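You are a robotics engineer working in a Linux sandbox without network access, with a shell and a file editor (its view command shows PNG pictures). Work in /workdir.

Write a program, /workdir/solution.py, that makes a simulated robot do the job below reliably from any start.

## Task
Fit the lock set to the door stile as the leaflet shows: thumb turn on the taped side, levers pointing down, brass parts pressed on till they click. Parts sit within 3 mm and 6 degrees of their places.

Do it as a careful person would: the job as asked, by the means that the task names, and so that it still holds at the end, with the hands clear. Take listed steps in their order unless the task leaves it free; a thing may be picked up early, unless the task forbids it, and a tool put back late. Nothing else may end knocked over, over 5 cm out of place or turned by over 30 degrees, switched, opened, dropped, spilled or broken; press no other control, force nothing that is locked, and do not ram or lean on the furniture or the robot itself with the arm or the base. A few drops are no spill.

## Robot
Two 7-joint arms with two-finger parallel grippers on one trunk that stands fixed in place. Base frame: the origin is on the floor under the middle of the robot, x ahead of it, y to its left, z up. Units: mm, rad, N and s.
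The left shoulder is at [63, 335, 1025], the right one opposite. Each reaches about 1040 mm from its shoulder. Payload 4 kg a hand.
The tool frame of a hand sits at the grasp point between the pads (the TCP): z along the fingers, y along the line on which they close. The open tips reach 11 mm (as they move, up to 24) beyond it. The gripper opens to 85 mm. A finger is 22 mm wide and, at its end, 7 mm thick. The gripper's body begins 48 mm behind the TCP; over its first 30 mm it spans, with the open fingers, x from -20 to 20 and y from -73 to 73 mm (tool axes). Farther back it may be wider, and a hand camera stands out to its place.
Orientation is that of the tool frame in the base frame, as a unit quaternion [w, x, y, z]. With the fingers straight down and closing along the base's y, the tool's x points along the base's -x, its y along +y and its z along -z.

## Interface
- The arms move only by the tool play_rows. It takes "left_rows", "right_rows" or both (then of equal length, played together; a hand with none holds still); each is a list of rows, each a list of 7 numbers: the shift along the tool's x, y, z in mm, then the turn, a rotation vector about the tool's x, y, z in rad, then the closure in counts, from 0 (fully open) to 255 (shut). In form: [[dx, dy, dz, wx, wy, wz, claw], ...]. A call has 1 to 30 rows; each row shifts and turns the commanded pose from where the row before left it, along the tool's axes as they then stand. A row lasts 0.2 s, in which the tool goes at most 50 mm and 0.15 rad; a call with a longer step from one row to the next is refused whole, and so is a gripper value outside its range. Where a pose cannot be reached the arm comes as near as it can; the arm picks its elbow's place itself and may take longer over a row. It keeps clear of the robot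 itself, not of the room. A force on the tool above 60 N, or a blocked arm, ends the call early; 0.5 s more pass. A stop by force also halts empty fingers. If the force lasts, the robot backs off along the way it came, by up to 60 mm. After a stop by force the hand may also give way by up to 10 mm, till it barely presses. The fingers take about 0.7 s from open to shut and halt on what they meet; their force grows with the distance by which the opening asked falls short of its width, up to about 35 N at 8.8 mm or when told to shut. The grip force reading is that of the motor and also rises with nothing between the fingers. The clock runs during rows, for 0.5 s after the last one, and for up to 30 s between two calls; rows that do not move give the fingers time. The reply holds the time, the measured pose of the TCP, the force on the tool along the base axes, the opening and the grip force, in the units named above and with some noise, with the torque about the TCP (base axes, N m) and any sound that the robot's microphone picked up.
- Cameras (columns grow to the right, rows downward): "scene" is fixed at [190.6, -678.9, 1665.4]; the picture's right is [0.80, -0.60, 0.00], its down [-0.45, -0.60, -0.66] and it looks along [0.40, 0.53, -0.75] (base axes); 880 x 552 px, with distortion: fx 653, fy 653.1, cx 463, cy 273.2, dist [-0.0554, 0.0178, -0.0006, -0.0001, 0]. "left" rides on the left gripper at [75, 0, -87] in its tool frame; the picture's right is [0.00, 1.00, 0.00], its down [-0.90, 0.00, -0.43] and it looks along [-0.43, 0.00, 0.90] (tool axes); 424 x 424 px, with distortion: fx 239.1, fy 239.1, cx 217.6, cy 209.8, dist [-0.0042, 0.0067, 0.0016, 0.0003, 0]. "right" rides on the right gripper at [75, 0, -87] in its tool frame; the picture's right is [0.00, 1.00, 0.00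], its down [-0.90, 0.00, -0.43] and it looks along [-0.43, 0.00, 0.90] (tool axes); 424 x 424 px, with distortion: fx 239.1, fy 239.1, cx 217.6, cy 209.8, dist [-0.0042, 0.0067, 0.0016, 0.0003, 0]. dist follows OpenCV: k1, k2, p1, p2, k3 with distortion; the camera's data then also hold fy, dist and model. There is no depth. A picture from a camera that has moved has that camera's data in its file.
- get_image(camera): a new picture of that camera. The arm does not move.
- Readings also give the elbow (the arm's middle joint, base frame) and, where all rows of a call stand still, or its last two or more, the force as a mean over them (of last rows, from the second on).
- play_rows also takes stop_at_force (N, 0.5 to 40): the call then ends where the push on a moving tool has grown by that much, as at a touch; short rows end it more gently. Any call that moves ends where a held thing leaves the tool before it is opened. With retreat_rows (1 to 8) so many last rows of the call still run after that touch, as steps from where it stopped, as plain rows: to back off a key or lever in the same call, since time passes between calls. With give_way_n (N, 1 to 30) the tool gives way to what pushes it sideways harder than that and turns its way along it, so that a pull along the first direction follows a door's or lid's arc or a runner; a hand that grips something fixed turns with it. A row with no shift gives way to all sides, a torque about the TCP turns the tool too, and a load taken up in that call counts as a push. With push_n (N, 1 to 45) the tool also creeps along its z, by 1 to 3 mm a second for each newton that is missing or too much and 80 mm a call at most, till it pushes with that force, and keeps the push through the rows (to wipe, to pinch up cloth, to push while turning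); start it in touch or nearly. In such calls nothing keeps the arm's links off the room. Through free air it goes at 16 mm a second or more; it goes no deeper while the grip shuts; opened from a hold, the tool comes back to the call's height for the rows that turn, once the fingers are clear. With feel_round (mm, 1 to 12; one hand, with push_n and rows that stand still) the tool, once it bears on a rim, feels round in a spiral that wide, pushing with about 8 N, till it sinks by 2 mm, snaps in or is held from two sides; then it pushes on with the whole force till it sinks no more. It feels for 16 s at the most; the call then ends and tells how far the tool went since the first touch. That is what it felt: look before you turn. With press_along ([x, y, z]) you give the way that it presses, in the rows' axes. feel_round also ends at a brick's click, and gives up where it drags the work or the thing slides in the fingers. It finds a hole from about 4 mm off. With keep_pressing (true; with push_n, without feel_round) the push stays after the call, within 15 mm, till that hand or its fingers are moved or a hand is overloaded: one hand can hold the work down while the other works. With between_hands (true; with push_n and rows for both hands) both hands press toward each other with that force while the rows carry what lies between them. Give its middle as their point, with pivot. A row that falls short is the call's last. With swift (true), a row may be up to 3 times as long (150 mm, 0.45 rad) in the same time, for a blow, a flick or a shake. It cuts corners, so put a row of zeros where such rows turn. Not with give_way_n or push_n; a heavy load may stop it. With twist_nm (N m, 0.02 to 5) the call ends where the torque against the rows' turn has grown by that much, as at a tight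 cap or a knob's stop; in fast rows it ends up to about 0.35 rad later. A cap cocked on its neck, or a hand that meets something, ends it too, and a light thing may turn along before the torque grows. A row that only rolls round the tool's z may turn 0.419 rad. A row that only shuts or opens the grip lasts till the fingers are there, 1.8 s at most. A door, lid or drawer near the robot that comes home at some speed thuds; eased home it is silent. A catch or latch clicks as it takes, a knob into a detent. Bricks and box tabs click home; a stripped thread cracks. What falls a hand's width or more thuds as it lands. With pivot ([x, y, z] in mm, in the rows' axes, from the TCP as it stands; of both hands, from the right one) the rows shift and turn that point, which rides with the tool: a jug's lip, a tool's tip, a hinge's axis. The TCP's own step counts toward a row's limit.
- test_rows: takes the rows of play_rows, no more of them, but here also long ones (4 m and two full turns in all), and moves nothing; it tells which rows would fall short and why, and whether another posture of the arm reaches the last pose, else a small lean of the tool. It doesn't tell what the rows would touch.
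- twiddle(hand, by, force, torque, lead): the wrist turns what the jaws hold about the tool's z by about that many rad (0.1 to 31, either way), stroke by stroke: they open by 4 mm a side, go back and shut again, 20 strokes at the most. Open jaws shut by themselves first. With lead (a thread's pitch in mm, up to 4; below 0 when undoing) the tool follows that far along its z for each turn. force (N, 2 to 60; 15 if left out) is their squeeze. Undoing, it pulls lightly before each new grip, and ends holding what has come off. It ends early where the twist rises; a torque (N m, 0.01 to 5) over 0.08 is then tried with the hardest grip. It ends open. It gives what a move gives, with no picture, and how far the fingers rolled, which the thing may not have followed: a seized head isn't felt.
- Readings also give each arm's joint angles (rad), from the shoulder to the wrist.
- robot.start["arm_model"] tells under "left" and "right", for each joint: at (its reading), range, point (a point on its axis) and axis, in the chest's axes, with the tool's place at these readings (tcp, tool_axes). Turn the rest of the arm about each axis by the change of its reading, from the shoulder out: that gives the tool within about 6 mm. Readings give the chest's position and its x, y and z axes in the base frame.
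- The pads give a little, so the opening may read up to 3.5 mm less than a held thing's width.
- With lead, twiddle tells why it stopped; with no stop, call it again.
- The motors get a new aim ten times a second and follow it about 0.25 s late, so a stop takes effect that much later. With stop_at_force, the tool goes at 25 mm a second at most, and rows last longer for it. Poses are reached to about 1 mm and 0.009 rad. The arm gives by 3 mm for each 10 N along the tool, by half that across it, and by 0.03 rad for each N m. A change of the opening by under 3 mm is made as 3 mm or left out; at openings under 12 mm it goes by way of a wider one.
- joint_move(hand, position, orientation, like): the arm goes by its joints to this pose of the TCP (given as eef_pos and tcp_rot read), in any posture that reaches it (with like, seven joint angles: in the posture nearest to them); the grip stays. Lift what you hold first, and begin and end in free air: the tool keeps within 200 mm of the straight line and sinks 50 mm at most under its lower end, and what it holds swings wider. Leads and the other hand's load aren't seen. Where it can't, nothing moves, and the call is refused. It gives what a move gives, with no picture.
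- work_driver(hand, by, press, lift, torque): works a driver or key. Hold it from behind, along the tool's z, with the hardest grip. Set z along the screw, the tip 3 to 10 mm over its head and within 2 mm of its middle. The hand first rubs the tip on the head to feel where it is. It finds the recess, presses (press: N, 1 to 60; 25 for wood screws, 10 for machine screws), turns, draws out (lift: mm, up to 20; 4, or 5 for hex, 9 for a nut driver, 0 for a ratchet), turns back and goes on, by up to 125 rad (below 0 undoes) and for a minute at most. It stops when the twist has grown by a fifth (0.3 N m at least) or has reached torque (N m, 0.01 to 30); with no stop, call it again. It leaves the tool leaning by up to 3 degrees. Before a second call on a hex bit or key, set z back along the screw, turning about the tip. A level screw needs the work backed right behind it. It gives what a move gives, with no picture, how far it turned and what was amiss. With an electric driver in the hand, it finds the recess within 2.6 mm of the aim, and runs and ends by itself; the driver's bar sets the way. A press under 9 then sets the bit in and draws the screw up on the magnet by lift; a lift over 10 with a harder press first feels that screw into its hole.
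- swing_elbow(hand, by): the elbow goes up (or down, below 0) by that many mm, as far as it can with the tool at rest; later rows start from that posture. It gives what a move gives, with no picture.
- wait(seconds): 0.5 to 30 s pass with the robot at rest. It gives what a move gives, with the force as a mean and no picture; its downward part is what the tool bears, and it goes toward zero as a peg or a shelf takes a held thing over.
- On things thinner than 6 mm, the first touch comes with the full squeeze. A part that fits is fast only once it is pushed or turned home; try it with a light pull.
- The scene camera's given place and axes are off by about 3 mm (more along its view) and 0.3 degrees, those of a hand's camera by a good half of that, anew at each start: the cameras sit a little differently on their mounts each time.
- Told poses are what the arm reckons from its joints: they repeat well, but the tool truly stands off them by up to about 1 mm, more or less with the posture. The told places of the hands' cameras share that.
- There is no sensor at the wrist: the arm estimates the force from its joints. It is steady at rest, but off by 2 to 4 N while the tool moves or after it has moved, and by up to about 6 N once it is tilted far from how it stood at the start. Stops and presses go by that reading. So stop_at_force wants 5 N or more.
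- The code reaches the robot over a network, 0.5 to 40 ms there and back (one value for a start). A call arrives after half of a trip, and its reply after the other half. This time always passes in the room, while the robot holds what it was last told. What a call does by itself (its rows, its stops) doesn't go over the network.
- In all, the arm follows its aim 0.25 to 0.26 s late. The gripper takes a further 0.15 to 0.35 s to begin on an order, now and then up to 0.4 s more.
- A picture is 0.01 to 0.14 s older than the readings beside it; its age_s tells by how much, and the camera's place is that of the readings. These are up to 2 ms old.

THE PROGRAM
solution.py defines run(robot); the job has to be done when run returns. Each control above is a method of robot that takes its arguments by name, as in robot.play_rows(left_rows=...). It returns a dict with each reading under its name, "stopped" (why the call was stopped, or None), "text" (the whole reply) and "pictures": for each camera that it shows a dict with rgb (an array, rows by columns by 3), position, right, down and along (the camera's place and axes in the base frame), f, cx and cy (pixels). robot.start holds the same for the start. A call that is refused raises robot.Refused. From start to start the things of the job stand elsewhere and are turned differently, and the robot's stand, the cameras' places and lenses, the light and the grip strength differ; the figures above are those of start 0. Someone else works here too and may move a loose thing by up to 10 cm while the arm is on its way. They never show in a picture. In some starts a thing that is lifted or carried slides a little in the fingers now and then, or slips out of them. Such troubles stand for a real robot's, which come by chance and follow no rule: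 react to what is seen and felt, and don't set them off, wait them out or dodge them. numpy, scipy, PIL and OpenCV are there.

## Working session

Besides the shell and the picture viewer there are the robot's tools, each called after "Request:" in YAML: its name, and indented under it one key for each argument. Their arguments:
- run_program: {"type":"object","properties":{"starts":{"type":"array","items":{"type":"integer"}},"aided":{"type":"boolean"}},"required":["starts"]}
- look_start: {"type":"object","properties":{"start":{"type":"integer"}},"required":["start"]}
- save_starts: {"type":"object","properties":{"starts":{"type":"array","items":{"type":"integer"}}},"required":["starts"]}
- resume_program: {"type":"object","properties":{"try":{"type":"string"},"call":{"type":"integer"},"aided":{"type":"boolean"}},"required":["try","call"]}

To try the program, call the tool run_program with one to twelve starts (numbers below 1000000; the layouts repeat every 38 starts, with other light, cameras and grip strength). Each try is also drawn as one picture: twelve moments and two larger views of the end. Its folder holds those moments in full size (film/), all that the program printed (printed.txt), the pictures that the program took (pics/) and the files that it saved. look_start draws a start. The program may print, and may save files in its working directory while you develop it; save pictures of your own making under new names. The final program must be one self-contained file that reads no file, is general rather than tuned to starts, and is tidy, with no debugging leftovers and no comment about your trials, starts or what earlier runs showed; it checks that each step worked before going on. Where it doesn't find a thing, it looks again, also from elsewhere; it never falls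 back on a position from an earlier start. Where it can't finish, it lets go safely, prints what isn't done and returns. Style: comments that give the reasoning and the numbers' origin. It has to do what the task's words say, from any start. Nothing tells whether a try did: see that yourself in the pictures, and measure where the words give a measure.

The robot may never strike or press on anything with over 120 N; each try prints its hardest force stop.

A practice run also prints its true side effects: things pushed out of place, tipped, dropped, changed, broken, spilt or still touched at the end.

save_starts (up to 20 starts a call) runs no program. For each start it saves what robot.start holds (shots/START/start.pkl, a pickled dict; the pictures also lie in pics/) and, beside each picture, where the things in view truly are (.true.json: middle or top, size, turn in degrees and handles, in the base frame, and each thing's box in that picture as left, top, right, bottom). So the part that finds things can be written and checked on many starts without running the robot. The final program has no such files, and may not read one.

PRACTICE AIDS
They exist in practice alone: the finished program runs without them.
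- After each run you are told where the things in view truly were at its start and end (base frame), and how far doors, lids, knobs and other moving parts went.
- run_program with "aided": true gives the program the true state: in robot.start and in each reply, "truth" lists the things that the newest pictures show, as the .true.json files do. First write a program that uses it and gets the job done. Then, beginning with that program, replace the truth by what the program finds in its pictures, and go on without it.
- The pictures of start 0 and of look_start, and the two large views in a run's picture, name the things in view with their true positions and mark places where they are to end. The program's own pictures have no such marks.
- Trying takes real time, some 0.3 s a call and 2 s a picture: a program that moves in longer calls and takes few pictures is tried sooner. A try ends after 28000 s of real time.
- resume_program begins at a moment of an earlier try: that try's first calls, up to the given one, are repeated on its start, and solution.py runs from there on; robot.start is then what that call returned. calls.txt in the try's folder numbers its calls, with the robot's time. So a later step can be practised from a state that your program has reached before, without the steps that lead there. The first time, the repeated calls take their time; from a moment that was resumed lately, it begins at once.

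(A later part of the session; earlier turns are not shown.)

```bash
cd /workdir; cat src/g_parts.py src/h_bench.py
```

```text
# ---------------------------------------------------------------------------
# The parts: how they lie, how they are held and how they go in.
# Each goes in along the -z of its own frame.
# ---------------------------------------------------------------------------

def fingertips(at, down, axes, width):
    """The pose with these axes at which the fingers, going `down`, reach as far as `at`.

    A leaning finger leads with a corner, so `at` moves toward that: 8 of 11 mm at 30 degrees.
    """
    slope = axes[:, 0] @ down
    aside = 8 * np.clip(slope / 0.5, -1, 1)
    tip = at - down * (11 - abs(aside)) * abs(slope) - aside * axes[:, 0]
    return pose(tip, axes) @ shift(z=-tip_reach(width))


class Grip:
    """The tool's pose T in a part's frame; a `final` grip can put the part in its place.

    `reach` is its pose at the part on the bench; it differs if the part swings square in the fingers.
    """

    def __init__(self, T, width, cost, final, reach=None):
        self.T, self.width, self.cost, self.final = T, width, cost, final
        self.reach = T if reach is None else reach


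def pinches(at, down, across, width, leans=(0, 12, -12, 23, -23, 34, -34, 45, -45), cost=0.0, final=False):
    """Grips that close along `across` and lean about it, with the camera on either side.

    Upright is best; else the camera sees more from the upper side of the leaning hand.
    """
    grips = []
    for lean, flip in itertools.product(leans, (1, -1)):
        axes = (aim((0, 0, 0), down, flip * np.cross(across, down)) @ turn(Y, flip * lean * DEG))[:3, :3]
        extra = 0.012 * abs(lean) + 0.5 * (abs(lean) > 40) + 0.2 * (flip * lean < 0)
        grips.append(Grip(fingertips(np.array(at, float), down, axes, width), width, cost + extra, final))
    return grips


class Kind:
    """
    lies, falls: how it is laid out, and how else it may come to lie once it has fallen
    turns: the turns that leave it the same
    entry: how far from its place it is held before it goes in, about 5 mm short of any touch
    short: how far from its place the fingers have to let go
    button: where its outer side is pressed, and at what opening
    clicks: whether it snaps on
    peek: how far aside it is first held, where it would hide the stile from the hand's camera
    least: the lowest score at which a sighting counts
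    """

    def __init__(self, name, model, lies, falls=(), grips=(), turns=(np.eye(4),), entry=0.0, short=0.0,
                 button=None, clicks=True, peek=0.0, least=0.45):
        self.name, self.model, self.lies, self.falls, self.grips, self.turns = name, model, lies, list(falls), grips, turns
        self.entry, self.short, self.button, self.clicks, self.peek, self.least = entry, short, button, clicks, peek, least
        self.balls = np.column_stack([spaced(edge_points(model), 40), np.full(40, 3.0)])


class Part:
    def __init__(self, kind):
        self.kind = kind
        self.at = self.lie = None  # its pose and how it lies, while it is on the bench
        self.arm = self.grip = self.held = None  # `held` is its pose in the tool frame
        self.place = None  # its pose in the stile's frame, once it is in
        self.last = None  # where it was last known to be
        self.disturbed = self.clicked = self.done = False
        self.pressed = False  # whether it has been pushed all the way, with nothing heard to come loose since
        self.misses = 0  # tries to put it in since it was taken up, or to push it home since it was put in
        self.failures = []  # the arms and grips with which taking it up went wrong

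    @property
    def spot(self):
        return self.at @ inv(self.lie.T)

    def off(self, place):
        """Where the hand has it, in the frame of its place."""
        return (inv(place) @ self.arm.at @ self.held)[:3, 3]

    def brought(self, place, height):
        """The hand's aim that brings it to a height over its place, by what the arm is measured to lack."""
        return pose((height - self.off(place)[2]) * place[:3, 2]) @ self.arm.aimed


RAIL_TOP = 20.0
UPSIDE_DOWN = turn(X, np.pi)


def spindle_kind(name, model, half, thickness, short):
    """Held at its outer end by a hand that leans outward; between the rails the fingers go deep."""
    lying = [aim((0, 0, z + thickness / 2), X, Z) for z in (RAIL_TOP, 0)]
    return Kind(name, model, [Lie(model, lying[0], 2, stand=RAIL_TOP)], [Lie(model, lying[1], 2, askew=1.0)],
                pinches((-8, 0, half - 2), -X, -Y, thickness, (30, 45), final=True)
                + pinches((1 - thickness / 2, 0, half - 7), -X, -Y, thickness, (20, 30), 0.6, final=True),
                [roll @ flip for roll in rolls(4) for flip in (np.eye(4), UPSIDE_DOWN)],
                entry=HALF_THICK + BOSS_HEIGHT + half + 5, short=short, button=((0, 0, half), 0), clicks=False, least=0.55)


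def tipped(model, radius, rim_height, top_radius, top_height, roll=0.0):
    """A disc with a knob that lies on its side, on the disc's front edge and the knob's end."""
    slant = np.arctan2(radius - top_radius, top_height - rim_height)
    T = turn(Y, np.pi / 2 + slant) @ shift(-radius, 0, -rim_height) @ turn(Z, roll)
    return Lie(model, T, askew=3.0)


def rim_pinches(radius, across):
    """Grips on the rim of a disc that lies face down or on its side."""
    return (pinches((0, 0, 8), Z, across, 2 * radius, (0, 15, -15))
            + [grip for side in (1, -1) for grip in pinches(6 * side * np.cross(across, Z) + 4 * Z, side * np.cross(across, Z), across, 2 * radius)])


def lever_pinches(down):
    """Grips on a lever that lies flat: on its handle, also a little askew as that is round, or on its neck."""
    grips = pinches(NECK * Z - 60 * X + 7.5 * down, down, Z, 18.8) + pinches(20 * Z + 7.5 * down, down, X, 18.8, cost=1.0)
    for askew in (turn(X, a * DEG) for a in (14, -14)):
        grips += pinches(NECK * Z - 70 * X + 3 * apply(askew, down), apply(askew, down), askew[:3, 2], 18.8, cost=1.5)
    return grips


def blade_pinches():
    """Grips on the thumb turn's blade.  In a tight corner the hand comes 20 degrees askew; the
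    blade then rises by 4 mm as it tips square."""
    grips = pinches((0, 0, 21), -Z, Y, 7.6, final=True)
    return grips + [Grip(grip.T, grip.width, grip.cost + 2.5, True, shift(z=32) @ turn(X, a * DEG) @ shift(z=-28) @ grip.T)
                    for grip in grips for a in (20, -20)]


def flat_lock_pinches(down):
    """Grips on a lock that lies on its side: on the ends of its bolt or latch, or on a tip of its forend."""
    return (pinches((38.8, 0, 12.5) + 9 * down, down, X, 32, [0], 2.0)
            + pinches((-38.5, 0, 12.5) + 9 * down, down, X, 22, [0], 2.0)
            + [grip for x in (79, -79) for grip in pinches((x, 0, -1.5) + 9 * down, down, Z, 3, (0, 12, -12), 2.5)])


def make_kinds():
    lever_flat = [shift(z=9.4) @ aim((0, 0, 0), side * Y, X) @ shift(45, 0, -29) for side in (1, -1)]
    # On its side the lock rests on the forend and the case's bottom edge, 3.6 degrees off level.
    lock_flat = [shift(0, -side * 30, 12) @ turn(X, side * 86.4 * DEG) for side in (1, -1)]
    kinds = [
        Kind("lock", LOCK, [Lie(LOCK, shift(z=89), 2, (0, 180), stand=40)],
             [Lie(LOCK, shift(z=81), 2, (0, 180))] + [Lie(LOCK + HUBS, T, askew=6.0) for T in lock_flat],
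             pinches((37, 0, 1.5), -Z, Y, 9.6, (15, -15, 25, -25, 35, -35, 45, -45), final=True)
             + flat_lock_pinches(Y) + flat_lock_pinches(-Y),
             entry=90, button=((0, 0, 0), 0), clicks=False, peek=60, least=0.25),
        spindle_kind("long spindle", LONG_SPINDLE, 54, 8, short=5),
        spindle_kind("short spindle", SHORT_SPINDLE, 38, 6, short=14),
        Kind("faceplate", FACEPLATE, [Lie(FACEPLATE, shift(z=RAIL_TOP + 3), 2, (0, 180), stand=RAIL_TOP)],
             [Lie(FACEPLATE, shift(z=3), 2, (0, 180))],
             pinches((42, 0, -6), -Z, Y, 24, (0, 15, -15, 25, -25), final=True)
             + pinches((0, 0, -6), -Z, Y, 24, (0, 15, -15, 25, -25), 0.4, final=True)
             + pinches((0, 0, -2.5), -Z, Y, 24, (0, 10, -10), 1.0, final=True),
             entry=25, short=8, button=((-5, 0, 0), 0), least=0.5),
        Kind("indicator", INDICATOR, [Lie(INDICATOR, np.eye(4), 0)],
             [Lie(INDICATOR, shift(z=21) @ UPSIDE_DOWN, 0), tipped(INDICATOR, 20.1, 9.2, 11.8, 20.6)],
             pinches((0, 0, 10.4), -Z, Y, 24.2, final=True) + rim_pinches(20.1, Y), rolls(24),
             entry=20, button=((0, 0, 21), 0), least=0.35),
        Kind("thumb turn", THUMB_TURN, [Lie(THUMB_TURN, np.eye(4), 0, range(0, 180, 30))],
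             [tipped(THUMB_TURN, 20.1, 9.2, 3.8, 36.3, np.pi / 2), tipped(THUMB_TURN, 20.1, 9.2, 14.7, 36.3)],
             blade_pinches() + rim_pinches(20.1, X) + rim_pinches(20.1, Y)
             + [grip for roll in rolls(12)[:6] for grip in pinches((0, 0, 1.8), -Z, roll[:3, 0], 40.2)], rolls(2),
             entry=20, button=((0, 0, 36.3), 0), least=0.35),
        Kind("rose", ROSE, [Lie(ROSE, np.eye(4), 0)], [Lie(ROSE, shift(z=10) @ UPSIDE_DOWN, 0)],
             pinches((0, 0, 1.8), -Z, Y, 50.2, final=True) + pinches((0, 0, 8.2), Z, Y, 50.2), rolls(24),
             entry=37, button=((0, 0, 10), 20)),
        # A lever is taken up by its handle and passed to the other hand, which holds it along the neck.
        Kind("lever", LEVER, [Lie(LEVER, T) for T in lever_flat],
             grips=pinches((-3, 0, 21), -Z, Y, 18.8, (0, 15, -15), final=True)
             + [grip for side in (1, -1) for grip in lever_pinches(side * Y)],
             entry=28, button=((-7, 0, 57), 0), least=0.3),
        Kind("rest", REST, [Lie(REST, np.eye(4), 2)], least=0.25)]
    return {kind.name: kind for kind in kinds}


# ---------------------------------------------------------------------------
# Keeping track of what is where.
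# ---------------------------------------------------------------------------

# Points on the bench (stile's frame) to look at: the two sides first, then what those views miss.
LOOKOUTS = [(0, 240), (0, -240), (-170, 70), (-170, -70), (190, 130), (150, -110), (-110, 440), (-110, -440),
            (190, 400), (120, -400)]


def look_down(arm, point, distance, screens, steepness=90):
    """A view of a point on the bench, from as near that angle (degrees) as the arm comfortably gets."""
    eyes = [(rise, eye) for rise, eye in eyes_round(point, distance, (90, 78, 66, 54))
            if not any(hidden(model, T, eye, point[None] + 10 * Z, grow=15)[0] for model, T in screens)]
    arm.face(point, [(0.03 * abs(steepness - rise) + (steepness < 90) * arm.rig.chance.uniform(), eye) for rise, eye in eyes])
    return arm.look()


class Bench:
    def __init__(self, rig):
        self.rig, self.room = rig, rig.room
        kinds = make_kinds()
        self.parts = [Part(kinds[name]) for name in [*kinds, "rose", "lever"]]
        self.stile = self.leaflet = None

    def all(self, name):
        return [part for part in self.parts if part.kind.name == name]

    def fitted(self, but=None):
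        return [(part.kind.model, self.stile @ part.place) for part in self.parts if part.place is not None and part is not but]

    def screens(self, but=None):
        """What may hide the bench."""
        return [(STILE + BRACKETS, self.stile)] + self.fitted(but) + ([] if self.leaflet is None else [(LEAFLET, self.leaflet)])

    def chart(self, view):
        return Chart(view, self.stile, self.screens())

    def lay(self, part, lie, spot):
        """Note that a part lies at a spot."""
        part.lie, part.at, part.last = lie, spot @ lie.T, spot[:3, 3]
        self.room.put(part, part.kind.model, part.at)
        if lie is self.all("lock")[0].kind.lies[0]:
            self.room.put("holder", HOLDER, spot)

    def forget(self, part):
        part.at = None
        self.room.remove(part)

    def fix(self, part, place):
        """Note that a part is at its place (stile's frame)."""
        part.arm, part.place, part.last = None, place, apply(self.stile, place[:3, 3])
        self.room.put(part, part.kind.model, self.stile @ place)

    def unfix(self, part):
        part.place, part.disturbed, part.misses = None, True, 0
        part.clicked = part.pressed = part.done = False
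        self.room.remove(part)

    def missing(self):
        return [part for part in self.parts if part.at is None and part.arm is None and part.place is None]

    def survey(self):
        """Find the stile, the leaflet and the parts."""
        pictures = self.rig.reading["pictures"]
        for arm in self.rig.arms:
            arm.calibrate(pictures[arm.name])
        # Until the bench has been seen, the hands stay above the tallest thing on it, the leaflet.
        self.room.put("unseen", [Box((250, 2000), (-2000, 2000), (0, 1010))], np.eye(4))
        views = [View(pictures["scene"])] + [arm.view(pictures[arm.name]) for arm in self.rig.arms]
        self.stile, share = find_stile(views)
        for arm in self.rig.arms:
            if share < 0.33:
                views = [look_down(arm, np.array([580, 100 * arm.side - 80, BENCH_Z]), 520, [])]
                self.stile, share = find_stile(views)
                arm.park()
        if share < 0.33:
            raise Trouble("the stile wasn't found")
        self.room.put("fixed", STILE + BRACKETS + WALLS, self.stile)
        self.room.put("bench", [Box((-2000, 2000), (-2000, 2000), (0, BENCH_Z))], np.eye(4))
        self.room.top = apply(self.stile, (BENCH.low + BENCH.high) / 2)[:2], (BENCH.high - BENCH.low)[:2] / 2
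        views = [self.look_out(x, y) for x, y in LOOKOUTS[:2]]
        self.stile = fit(STILE, self.stile, views, (3, 3, 0.3, 0.05, 0.05, 2), reach=4)[0]
        self.room.put("fixed", STILE + BRACKETS + WALLS, self.stile)
        self.leaflet = find_leaflet([self.chart(view) for view in views + [View(self.rig.picture("scene"))]], self.stile)
        if self.leaflet is not None:
            self.room.put("leaflet", LEAFLET, self.leaflet)
        self.room.remove("unseen")
        self.spot(self.missing(), [self.chart(view) for view in views])
        self.search(self.missing(), LOOKOUTS[2:])

    def look_out(self, x, y, distance=520, steepness=90):
        arm = self.rig.arm(y)
        if np.linalg.norm(arm.other.at[:2, 3] - apply(self.stile, (x, y, 0))[:2]) < 300:
            arm.other.park()
        return look_down(arm, apply(self.stile, (x, y, -180)), distance, self.screens(), steepness)

    def search(self, parts, lookouts, steepness=90):
        """Look from place after place till the parts are found."""
        for x, y in lookouts:
            parts = [part for part in parts if part.at is None]
            if not parts:
                return
            try:
                self.spot(parts, [self.chart(self.look_out(x, y, 420, steepness))])
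            except Trouble:
                continue

    def find(self, part):
        """Look for a lost part, first where it was last, and then all over again aslant, out of the glare."""
        lookouts, part.disturbed = LOOKOUTS, True
        if part.last is not None:
            last = np.clip(apply(inv(self.stile), part.last)[:2], (-200, -600), (250, 600))
            last[1] = np.copysign(max(abs(last[1]), 70), last[1])  # beside the stile, not on it
            self.search([part], [last])
            lookouts = [last] + sorted(LOOKOUTS, key=lambda point: np.linalg.norm(point - last))
        for steepness in (66, 90):
            self.search([part], lookouts, steepness)
        if part.at is None:
            raise Trouble("it wasn't found")

    def sighting(self, kind, lie, chart, spot, twins):
        """Measure a thing at a spot; the red knob is what tells the indicator from the thumb turn."""
        spot, score = lie.measure(chart, spot, twins)
        if lie is kind.lies[0] and kind.name in ("indicator", "thumb turn"):
            red = chart.read("red", apply(spot, circle(shift(z=21), 4, 2)[0])).mean() > 0
            score *= red == (kind.name == "indicator")
        return spot, score

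    def is_taken(self, lie, spot, but):
        """Whether another part is known to lie there."""
        probes = apply(spot, lie.inner) - 2 * Z
        return any(hidden(part.kind.model, part.at, 1e6 * Z, probes * (1, 1, 0) + BENCH_Z * Z, grow=2).mean() > 0.3
                   for part in self.parts if part.at is not None and part is not but and part.kind.grips and but.kind.grips)

    def spot(self, parts, charts):
        """Give places to those of the parts that the charts show, the surest sightings first."""
        sightings = []
        for kind in {part.kind.name: part.kind for part in parts}.values():
            disturbed = any(part.disturbed for part in parts if part.kind is kind)
            for lie, chart in itertools.product(kind.lies + kind.falls * disturbed, charts):
                for guess in lie.guesses(chart, 4):
                    spot, score = self.sighting(kind, lie, chart, guess, lie.twins)
                    if score > kind.least:
                        sightings.append((score * lie.odds(chart, spot), spot, kind, lie))
        parts = list(parts)
        for _, spot, kind, lie in sorted(sightings, key=lambda sighting: -sighting[0]):
            part = next((part for part in parts if part.kind is kind), None)
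            if part and not self.is_taken(lie, spot, part):
                self.lay(part, lie, spot)
                parts.remove(part)

    def refresh(self, view, wanted, anew):
        """Measure the parts that a close view shows; any may have been moved meanwhile.

        With `anew`, the wanted part's way of lying is decided afresh, as it is seen better now.
        Without, the fingers are about to hide it, and a poorer score will do.
        """
        chart, moved = self.chart(view), []
        for part in self.parts:
            if part.at is not None and (part is wanted or part.lie.shown(chart, part.spot) > 0.8):
                twins = part.lie.twins if anew and part is wanted else (0,)
                spot, score = self.sighting(part.kind, part.lie, chart, part.spot, twins)
                if score > part.kind.least * (1 if anew else 0.7) and not (anew and part is wanted and part.disturbed):
                    self.lay(part, part.lie, spot)
                else:
                    moved.append(part)
        if wanted in moved:
            self.forget(wanted)
            wanted.disturbed = True
        self.spot(moved, [chart])

    def free_spots(self, part):
        """Places where a part could be put down with room round it, the easiest for both arms first."""
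        places = apply(self.stile, level_grid(np.arange(-205, 150, 35), np.arange(-420, 421, 35), -180).reshape(-1, 3))
        radius = np.linalg.norm(part.lie.inner[:, :2], axis=1).max() + 5
        places = places[on_bench(self.stile, places, radius + 15)] * (1, 1, 0) + BENCH_Z * Z
        balls = np.column_stack([places + 12 * Z, np.full(len(places), radius)])[:, None]
        places = places[self.room.gap(balls, skip=[part, "bench"]) > 25]
        return places[np.argsort(cdist(places, [arm.shoulder for arm in self.rig.arms]).max(1))]
```

```bash
cd /workdir; cat src/i_plan.py src/i_watch.py src/f_find.py
```

```text
# ---------------------------------------------------------------------------
# Choosing arms and grips.  Costs are about 0 for an easy pose and 1 for a strained one.
# ---------------------------------------------------------------------------

HOVER, NEAR = 120.0, 45.0  # how far back along the fingers the hand stops to look at a part
STAND_OFF = 55.0  # how far before its entry a part is first held, with the boss still in view
LEEWAY = 12.0  # how much wider than a part the fingers open
HAND_OVER, RELAY = 5.0, 15.0  # what it costs to pass a part on in the air, or by way of the bench


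def approach(T, *distances):
    return [T @ shift(z=-distance) for distance in distances]


def camera_below(T):
    """A camera above the hand sees the stile's top and stays clear of the bench."""
    return 0.3 * (1 - T[2, 0])


def works_on(arm, frame):
    """Each arm keeps to its own face of the stile; the top is open to both."""
    return arm.side * frame[1, 2] > -0.5


class Planner:
    """The ways to bring one part to one place."""

    def __init__(self, bench, part, place):
        self.bench, self.room, self.arms = bench, bench.room, bench.rig.arms
        self.part, self.kind, self.place = part, part.kind, place
        self.finals, self.meetings = {}, {}
        for arm, grip in itertools.product(self.arms, self.kind.grips):
            way = grip.final and self.way_in(arm, grip)
            if way:
                self.finals[arm, grip] = way[0] + grip.cost
        if not self.finals:
            raise Trouble("no hand can get at its place")

    def cost(self, arm, route, grip):
        tightness = self.room.tightness(route[::-1], (grip.width + LEEWAY, grip.width), self.part)
        return tightness + arm.effort(route) if np.isfinite(tightness) else np.inf

    def way_down(self, arm, T, grip):
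        """The cost of going down to a pose on the bench, which a hand does at 50 degrees off upright at most."""
        return self.cost(arm, approach(T, HOVER, 80, NEAR, 20, 0), grip) if T[2, 2] < -0.64 else np.inf

    def way_in(self, arm, grip):
        """Cost and pose (stile's frame) of the best among the part's like poses at its place."""
        options = []
        for goal in (self.place @ like for like in self.kind.turns):
            heights = self.kind.entry + STAND_OFF, self.kind.entry, self.kind.short
            route = [self.bench.stile @ goal @ shift(z=z) @ grip.T for z in heights]
            route[0] = shift(y=arm.side * self.kind.peek) @ route[0]
            if works_on(arm, goal):
                options.append((self.cost(arm, route, grip) + camera_below(route[0]), goal))
        return cheapest(options)

    def meeting(self, giver, hold):
        """Cost, the giver's pose, the part's like turn and the taker's grip for a hand-over."""
        if (giver, hold) not in self.meetings:
            # Over the bench and beside the stile, so that a part that slips falls on nothing.
            x, y = self.bench.stile[:2, 3]
            middle = (max(x - 120, 430), y - np.copysign(max(abs(y), 110), y), 1060)
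            options = []
            for (taker, grip), like in itertools.product(sorted(self.finals, key=self.finals.get), self.kind.turns):
                if taker is giver or len(options) >= 60:
                    continue
                T = inv(hold.T) @ like @ grip.T
                if min(between(placed(pose_, hand_balls(grip.width + LEEWAY)), hand_balls(width))
                       for pose_ in approach(T, 0, 25, 50) for width in (hold.width, hold.width + LEEWAY)) < 2:
                    continue
                # Each hand comes from its own side, and together they point down or ahead.
                common = Z + T[:3, 2] + 1e-3 * X
                both = aim((0, 0, 0), common, Z - T[:3, 2])
                for pitch, yaw in itertools.product((0, 30, 60, -30), (0, 25, -25)):
                    tool = (pose(middle) @ turn(Z, yaw * DEG) @ turn(Y, -pitch * DEG)
                            @ aim((0, 0, 0), -Z, -giver.side * Y) @ inv(both))
                    cost = giver.effort(approach(tool, 0, 70))
                    if np.isfinite(cost):
                        cost += taker.effort(approach(tool @ T, 80, 0)) + 0.003 * (abs(pitch) + abs(yaw))
                    if np.isfinite(cost):
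                        options.append((cost + self.finals[taker, grip], tool, like, grip))
            self.meetings[giver, hold] = cheapest(options)
        return self.meetings[giver, hold]

    def pick(self, at):
        """Cost, arm, grip and tool pose with which to take the part up where it lies `at`."""
        def least(arm, grip):
            onward = self.finals.get((arm, grip), HAND_OVER + min(self.finals.values()))
            return grip.cost + self.part.failures.count((arm, grip)) + onward

        options = [(np.inf,)]
        for arm, grip in sorted(itertools.product(self.arms, self.kind.grips), key=lambda pair: least(*pair)):
            if least(arm, grip) > min(option[0] for option in options) - 0.1:
                break
            way = cheapest((self.way_down(arm, T, grip), T) for T in (at @ like @ grip.reach for like in self.kind.turns))
            if way:
                cost = way[0] + least(arm, grip)
                if (arm, grip) not in self.finals:
                    cost += self.meeting(arm, grip)[0] if self.meeting(arm, grip) else RELAY - HAND_OVER
                options.append((cost, arm, grip, way[1]))
        return cheapest(options)

    def resting_places(self, arm, grip):
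        """Lies, spots and tool poses in which the arm could put the part down, the easiest first."""
        for place, lie in itertools.product(self.bench.free_spots(self.part), self.kind.lies + self.kind.falls):
            hold = min((lie.T @ like @ grip.T for like in self.kind.turns), key=lambda T: T[2, 2])
            spots = [pose(place) @ roll for roll in rolls(12) if not lie.stand]
            costs = [self.way_down(arm, spot @ hold, grip) for spot in spots]
            yield from [(lie, spots[i], spots[i] @ hold) for i in np.argsort(costs)[:3] if costs[i] < 2]

    def relay(self, arm, grip):
        """A resting place, if possible one from which the part can be brought straight to its place."""
        places = list(itertools.islice(self.resting_places(arm, grip), 15))
        if not places:
            raise Trouble("there is no room to put it down")
        return next((place for place in places if (self.pick(place[1] @ place[0].T) or [np.inf])[0] < RELAY), places[0])


def touch_pose(bench, part, frame):
    """The arm and the tool's pose (stile's frame) for the finger tips on the button of a part at `frame`."""
    point, width = part.kind.button
    options = []
    for grip, roll in itertools.product(pinches((0, 0, 0), -Z, Y, width, (0, 15, -15, 30, -30)), rolls(4)[:2]):
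        T = frame @ pose(point) @ roll @ grip.T
        route = [bench.stile @ frame @ shift(z=z) @ inv(frame) @ T for z in (80, 0)]
        # Tips that lie flat on the part are the surest, so leaning counts threefold.
        cost = (bench.room.tightness(route[1:], [width], part) + bench.room.tightness(route[:1], [OPEN], part)
                + 3 * grip.cost + camera_below(route[0]))
        options += [(cost + arm.effort(route) + 0.2 * gap(arm.at, route[0])[1] + 0.5 * (gap(arm.at, route[0])[0] > 200), arm, T)
                    for arm in bench.rig.arms if works_on(arm, frame) and np.isfinite(cost)]
    if not cheapest(options):
        raise Trouble(f"no hand can press on the {part.kind.name}")
    return cheapest(options)[1:]


# ---------------------------------------------------------------------------
# Watching the work.  A hand's camera lies in the very plane in which a part slides
# between the pads, so held and fitted parts are measured by the other hand's camera.
# ---------------------------------------------------------------------------

# Slides between the pads that are looked for (tool axes): up to 8 mm and 16 degrees.
SLIDES = spread(8, 0, 8, 1.0, [turn(Y, a * DEG) for a in range(-16, 17)])
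STILE_MARKS = spaced(edge_points(STILE_WOOD[1:3]), 30)


def hand_screen(arm, tool=None):
    return hand_shape(arm.width) + HAND_BODY, arm.at if tool is None else tool


def stile_in(bench, views, screens=()):
    """The stile as an arm sees it from where it is: that cancels the arm's own error of about 1 mm."""
    return fit(STILE, bench.stile, views, (2, 2, 2, 0.1, 0.1, 0.5), reach=5, screens=bench.fitted() + list(screens))[0]


def watch(bench, arm, part, at, merit, tools):
    """Aim an arm's camera at a part that is `at` a pose by the stile.

    `merit` rates a line of sight from 0 to 1; the other hand is at the first of `tools` and will
    go on to the others.
    """
    points = apply(at, part.kind.balls[:, :3])
    middle, hand = points.mean(0), hand_screen(arm.other, tools[0])
    nearest = 200 + np.ptp(points, axis=0).max() / 2
    eyes = [eye for more in (0, 90) for _, eye in eyes_round(middle, nearest + more, range(15, 91, 15))]
    shown = np.array([1 - np.any([hidden(*screen, eye, points, grow=1) for screen in bench.screens(part) + [hand]], 0).mean()
                      for eye in eyes])
    costs = [4 * (1 - merit(unit(eye - middle))) + 3 * (1 - share) + 2 * hidden(*hand, eye, apply(bench.stile, STILE_MARKS)).mean()
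             + (np.linalg.norm(eye - middle) - nearest) / 120 + np.linalg.norm(eye - (arm.at @ arm.mount)[:3, 3]) / 1000
             for eye, share in zip(eyes, shown / max(shown.max(), 0.01))]
    arm.face(middle, zip(costs, eyes), np.vstack([placed(T, arm.other.carried()) for T in tools]))


def settled(model, T, view, near, far, slack, screens):
    """Fit a model among the changes `near` its pose T, unless one of the `far` ones fits clearly better."""
    close, away = (fit(model, scan(model, T, [view], changes, screens), [view], slack, 3.0, screens) for changes in (near, far))
    return away if away[1] > close[1] + 0.06 else close


def held_pose(part, view, tool, slack, screens):
    """Where a view across the pads shows a held part, the hand being at `tool`."""
    pads = shift(z=tip_reach(part.grip.width) - 8)
    model, screens = posed(part.kind.model, inv(pads) @ part.held), [hand_screen(part.arm, tool), *screens]
    T, _ = settled(model, tool @ pads, view, spread(2, min(slack[1], 2), 2, 0.5), SLIDES, slack, screens)
    return T @ inv(pads) @ part.held


def stands_out(bench, part):
    """How far out of its place a fitted part stands, seen from the side; raises Lost if it isn't there."""
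    axis = (bench.stile @ part.place)[:3, 2]
    arm = min(bench.rig.arms, key=lambda arm: abs(arm.at[:3, 2] @ axis))
    watch(bench, arm, part, bench.stile @ part.place, lambda way: 1 - (way @ axis) ** 2, [arm.other.at])
    view, hand = arm.look(), hand_screen(arm.other)
    stile = stile_in(bench, [view], [hand])
    place, screens = stile @ part.place, [(STILE, stile), hand, *bench.fitted(but=part)]
    # Only a spindle can go in too far.
    heights = np.arange(-8 if "spindle" in part.kind.name else 0, part.kind.short + 8, 0.5)
    T, share = settled(part.kind.model, place, view, [shift(z=z) for z in heights if abs(z) < 2],
                       [shift(z=z) for z in heights], (0.7, 0.7, 1.5, 0.5, 0.5, 1), screens)
    if share < 0.25:
        raise Lost()
    return (inv(place) @ T)[2, 3]


# ---------------------------------------------------------------------------
# Finding.  Colour tells roughly where a thing may lie, its edges tell exactly.
# ---------------------------------------------------------------------------

def ramp(values, low, high):
    """0 at `low`, 1 at `high`."""
    return np.clip((values - low) / (high - low), 0, 1)


def level_grid(xs, ys, z):
    return np.stack([*np.meshgrid(xs, ys), np.full((len(ys), len(xs)), float(z))], -1)


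def spaced(points, count):
    """Some of the points, each as far as can be from those before it."""
    chosen, far = [], -np.linalg.norm(points - points.mean(0), axis=1)
    for _ in range(count):
        chosen.append(points[far.argmax()])
        away = np.linalg.norm(points - chosen[-1], axis=1)
        far = away if len(chosen) == 1 else np.minimum(far, away)
    return np.array(chosen)


def edge_points(model):
    return np.vstack([points for solid in model for points, _ in solid.edges(1e3 * (X + Y + Z), 3.0)])


def tints(rgb):
    """Warmth (red over blue) and yellowness (green over both); shade hardly changes them."""
    red, green, blue = np.moveaxis(np.log(rgb + 10), -1, 0)
    blue = np.where(rgb[..., 2] > 248, np.maximum(blue, 2 * green - red), blue)  # glare cuts blue off first
    return np.stack([red - blue, 2 * green - red - blue], -1)


def on_bench(stile, points, margin):
    """Which points lie over the bench, at least `margin` from its edges."""
    level = apply(inv(stile), points)[..., :2]
    return np.all((level > BENCH.low[:2] + margin) & (level < BENCH.high[:2] - margin), axis=-1)


class Chart:
    """A view laid flat on the bench, with what its colours say.

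    Against the blue bench, steel has a warmth of 0.15 to 0.3, the more the bluer the bench comes
    out, and wood at least 0.2 above that.  Yellowness is 0 for steel, 0.07 for wood, up to 0.5 for
    brass and under -0.15 for red.  The maps hold 1 for yes, -1 for no and 0 where the bench isn't seen.
    """

    CELL = 2.0

    def __init__(self, view, stile, screens):
        self.view, self.screens = view, screens
        self.corner = stile[:2, 3] - (500, 800)
        points = level_grid(*(self.corner[i] + np.arange(0, size, self.CELL) for i, size in enumerate((1100, 1600))), BENCH_Z)
        self.seen = on_bench(stile, points, 5)
        self.seen[self.seen] = view.sees(points[self.seen], screens)
        tint = tints(view.colours(view.project(points)))
        shown = tint[self.seen] if self.seen.any() else np.zeros((1, 2))
        bench = np.median(shown[shown[:, 0] <= np.percentile(shown[:, 0], 10) + 0.06], axis=0)
        warmth, yellow = np.moveaxis(tint - bench, -1, 0)
        steel = np.clip(0.11 - 0.5 * bench[0], 0.15, 0.3)
        thing = ramp(warmth, 0.32 * steel, 0.7 * steel)
        wood = ramp(warmth - steel, 0.12, 0.25) * ramp(np.abs(yellow - 0.09 * warmth), 0.2, 0.1)
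        shares = {"thing": thing, "metal": thing * (1 - wood), "red": ramp(yellow, -0.05, -0.15)}
        self.maps = {name: ((2 * share - 1) * self.seen).astype(np.float32) for name, share in shares.items()}
        # Places to search: every 3 mm, as a spindle is 6 mm wide.
        places = level_grid(*(self.corner[i] + np.arange(0, size, 3.0) for i, size in enumerate((1100, 1600))), BENCH_Z)
        self.places = places[on_bench(stile, places, 0)]

    def read(self, name, points):
        eye = self.view.eye
        stretch = (eye[2] - BENCH_Z) / np.maximum(eye[2] - points[..., 2:], 1)
        cells = np.rint((eye[:2] + (points[..., :2] - eye[:2]) * stretch - self.corner) / self.CELL).astype(int)
        rows, columns = self.seen.shape
        return self.maps[name][np.clip(cells[..., 1], 0, rows - 1), np.clip(cells[..., 0], 0, columns - 1)]


class Lie:
    """One way for a model to lie: its pose T over a spot on the bench, and probes in and round it.

    Its outline from above repeats `repeats` times in a turn (0: it is round); `twins` are the
    turns (degrees) among which its edges then decide.  `stand` is the height of the wooden thing
    that bears it, if any; `askew` is by how many mm and degrees something may prop it up.
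    """

    def __init__(self, model, T, repeats=1, twins=(0,), stand=0.0, askew=0.1):
        self.model, self.T, self.twins, self.stand, self.askew = posed(model, T), T, twins, stand, askew
        self.colour = "metal" if stand else "thing"
        corners = edge_points(self.model)
        low, high = corners.min(0) - 12, corners.max(0) + 12
        points = level_grid(np.arange(low[0], high[0]), np.arange(low[1], high[1]), 0)
        overhead = 1e6 * Z
        covered = hidden(self.model, np.eye(4), overhead, points - Z)
        for z in np.arange(max(low[2], 0), high[2], 3.0):
            points[hidden(self.model, np.eye(4), overhead, points * (1, 1, 0) + z * Z), 2] = z
        inward = ndimage.distance_transform_edt(covered)
        outward, nearest = ndimage.distance_transform_edt(~covered, return_indices=True)
        points[..., 2] = points[..., 2][tuple(nearest)]
        self.inner = spaced(points[(inward >= 3) & (inward <= 5)], 40)
        # Brass throws a coloured halo on the bench, so the outer probes keep well off it.
        self.outer = spaced(points[np.abs(outward - (7 if stand else 10)) <= 1], 40)
        # Neighbouring turns differ by 5 mm at the far end.
        step = 5 / np.linalg.norm(self.inner[:, :2], axis=1).max()
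        self.yaws = np.arange(0, 2 * np.pi / repeats, step) if repeats else [0.0]
        self.slide = max(8, 0.2 * np.ptp(corners[:, 0]))  # a long thing's place is least sure along it

    def likeness(self, chart, places, yaw):
        """-1 to 1 for each place: the colour is found within the outline and not round it.

        Up to a third of the probes may be out of sight without loss.
        """
        inner, outer = (chart.read(self.colour, places[:, None] + apply(turn(Z, yaw), probes))
                        for probes in (self.inner, self.outer))
        inner, outer = (values.mean(1) / np.maximum((values != 0).mean(1), 2 / 3) for values in (inner, outer))
        return (inner - outer) / 2

    def guesses(self, chart, count):
        """The likeliest spots (poses on the bench)."""
        places = chart.places
        scores, yaws = np.zeros(len(places)), np.zeros(len(places))
        for yaw in self.yaws:
            probes = apply(turn(Z, yaw), self.inner[:4])
            keep = np.flatnonzero(chart.read(self.colour, places + probes[0]) > 0.3)
            keep = keep[chart.read(self.colour, places[keep, None] + probes).mean(1) > 0.2]
            score = self.likeness(chart, places[keep], yaw)
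            better = score > scores[keep]
            scores[keep[better]], yaws[keep[better]] = score[better], yaw
        for _ in range(count):
            best = scores.argmax()
            if scores[best] < 0.35:
                return
            yield pose(places[best]) @ turn(Z, yaws[best])
            scores[np.linalg.norm(places - places[best], axis=1) < 25] = 0

    def centred(self, chart, spot):
        """The middle of the nearby spots that fit the colours best; highlights don't mislead this."""
        places = spot[:3, 3] + spread(self.slide, 8, 0, 1.0)[:, :3, 3] @ spot[:3, :3].T
        yaws = yaw_of(spot) + (self.yaws[1] * np.linspace(-1.5, 1.5, 7) if len(self.yaws) > 1 else np.zeros(1))
        scores = np.array([self.likeness(chart, places, yaw) for yaw in yaws])
        weights = np.exp((scores - scores.max()) / 0.03)
        place = np.average(places, 0, weights.sum(0))
        return pose((*place[:2], BENCH_Z)) @ turn(Z, np.average(yaws, 0, weights.sum(1)))

    def measure(self, chart, spot, twins):
        """Refine a spot; returns it with a score from 0 to 1, for edges and colour."""
        spot, found = self.centred(chart, spot), []
        step = 10 * DEG if len(self.yaws) == 1 else 1 * DEG
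        changes = spread(2, 2, 0, 1.0, [turn(Z, a * step) for a in (0, -1, 1)])
        for twin in twins:
            T = scan(self.model, spot @ turn(Z, twin * DEG), [chart.view], changes, chart.screens)
            found.append(fit(self.model, T, [chart.view], (2, 2, max(self.askew, 0.7), self.askew, self.askew, 5),
                             max(self.askew, 3.0), chart.screens))
        spot, share = max(found, key=lambda item: item[1])
        return spot, share * self.likeness(chart, spot[None, :3, 3], yaw_of(spot))[0]

    def odds(self, chart, spot):
        """A weight that decides between like lies on and off a stand, by the wood seen round the spot."""
        probes = apply(spot, self.outer * (1, 1, 0) + self.stand * Z)
        wood = np.mean(chart.read("thing", probes) - chart.read("metal", probes)) / 2
        return 0.8 + min(wood, 0.4) if self.stand else 1.0

    def shown(self, chart, spot):
        """The share of the thing that the chart would show at a spot."""
        return np.mean(chart.read("thing", apply(spot, self.inner)) != 0)


def stile_guesses(view):
    """Places where the level of the stile's top shows a dark slot between two light wooden rims."""
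    points = level_grid(np.arange(200, 1100, 2.0), np.arange(-600, 600, 2.0), STILE_TOP)
    rgb = view.colours(view.project(points))
    light = np.log(rgb[..., 0] + 20)
    rim = cv2.blur(light, (100, 3))
    merit = np.minimum(np.roll(rim, 8, 0), np.roll(rim, -8, 0)) - cv2.blur(light, (50, 4))
    merit *= cv2.blur(view.sees(points).astype(np.float32), (100, 20)) > 0.5
    merit *= cv2.blur(tints(rgb)[..., 0], (100, 20)) > 0.03
    for _ in range(2):
        i, j = np.unravel_index(merit.argmax(), merit.shape)
        merit[max(i - 15, 0):i + 15, max(j - 40, 0):j + 40] = 0
        yield pose(points[i, j])


def find_stile(views):
    """The stile's pose and the share of its outline that lies on edges."""
    changes = spread(24, 6, 0, 2, [turn(Z, a * DEG) for a in (0, -2, 2, -4, 4)])
    return max((fit(STILE, scan(STILE, T, [view], changes), views, (3, 3, 0.3, 0.05, 0.05, 3), reach=4)
                for view in views for T in stile_guesses(view)), key=lambda found: found[1])


def find_leaflet(charts, stile):
    """The leaflet's pose, or None: paper lies just within its lower and side edges, bench just outside."""
    along, up = np.linspace(-200, 200, 17), np.linspace(20, 200, 6)
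    inner = apply(SHEET_FRAME, [(0, y, 12) for y in along] + [(0, s * 200, z) for s in (1, -1) for z in up])
    outer = apply(SHEET_FRAME, [(0, y, -12) for y in along] + [(0, s * 226, z) for s in (1, -1) for z in up])
    places = apply(stile, level_grid(np.arange(0, 400, 8), np.arange(-520, 520, 8), -180).reshape(-1, 3))
    best = 0.6, None
    for yaw in np.arange(-30, 31, 3) * DEG:
        score = 0
        for chart in charts:
            paper, bench = (chart.read("thing", places[:, None] + apply(turn(Z, yaw), probes)) for probes in (inner, outer))
            score += ((paper > 0.5) & (bench < -0.5)).mean(1) - 0.5 * (paper < -0.5).mean(1)
        best = max(best, (score.max(), pose(places[score.argmax()]) @ turn(Z, yaw)), key=lambda item: item[0])
    if best[1] is None:
        return None
    views, screens = [chart.view for chart in charts], charts[0].screens
    T = scan(LEAFLET, best[1], views, spread(12, 12, 0, 2, [turn(Z, a * DEG) for a in (0, -1, 1, -2, 2)]), screens)
    return fit(LEAFLET, T, views, (4, 4, 0.5, 0.1, 1, 1), 3.0, screens)[0]
```

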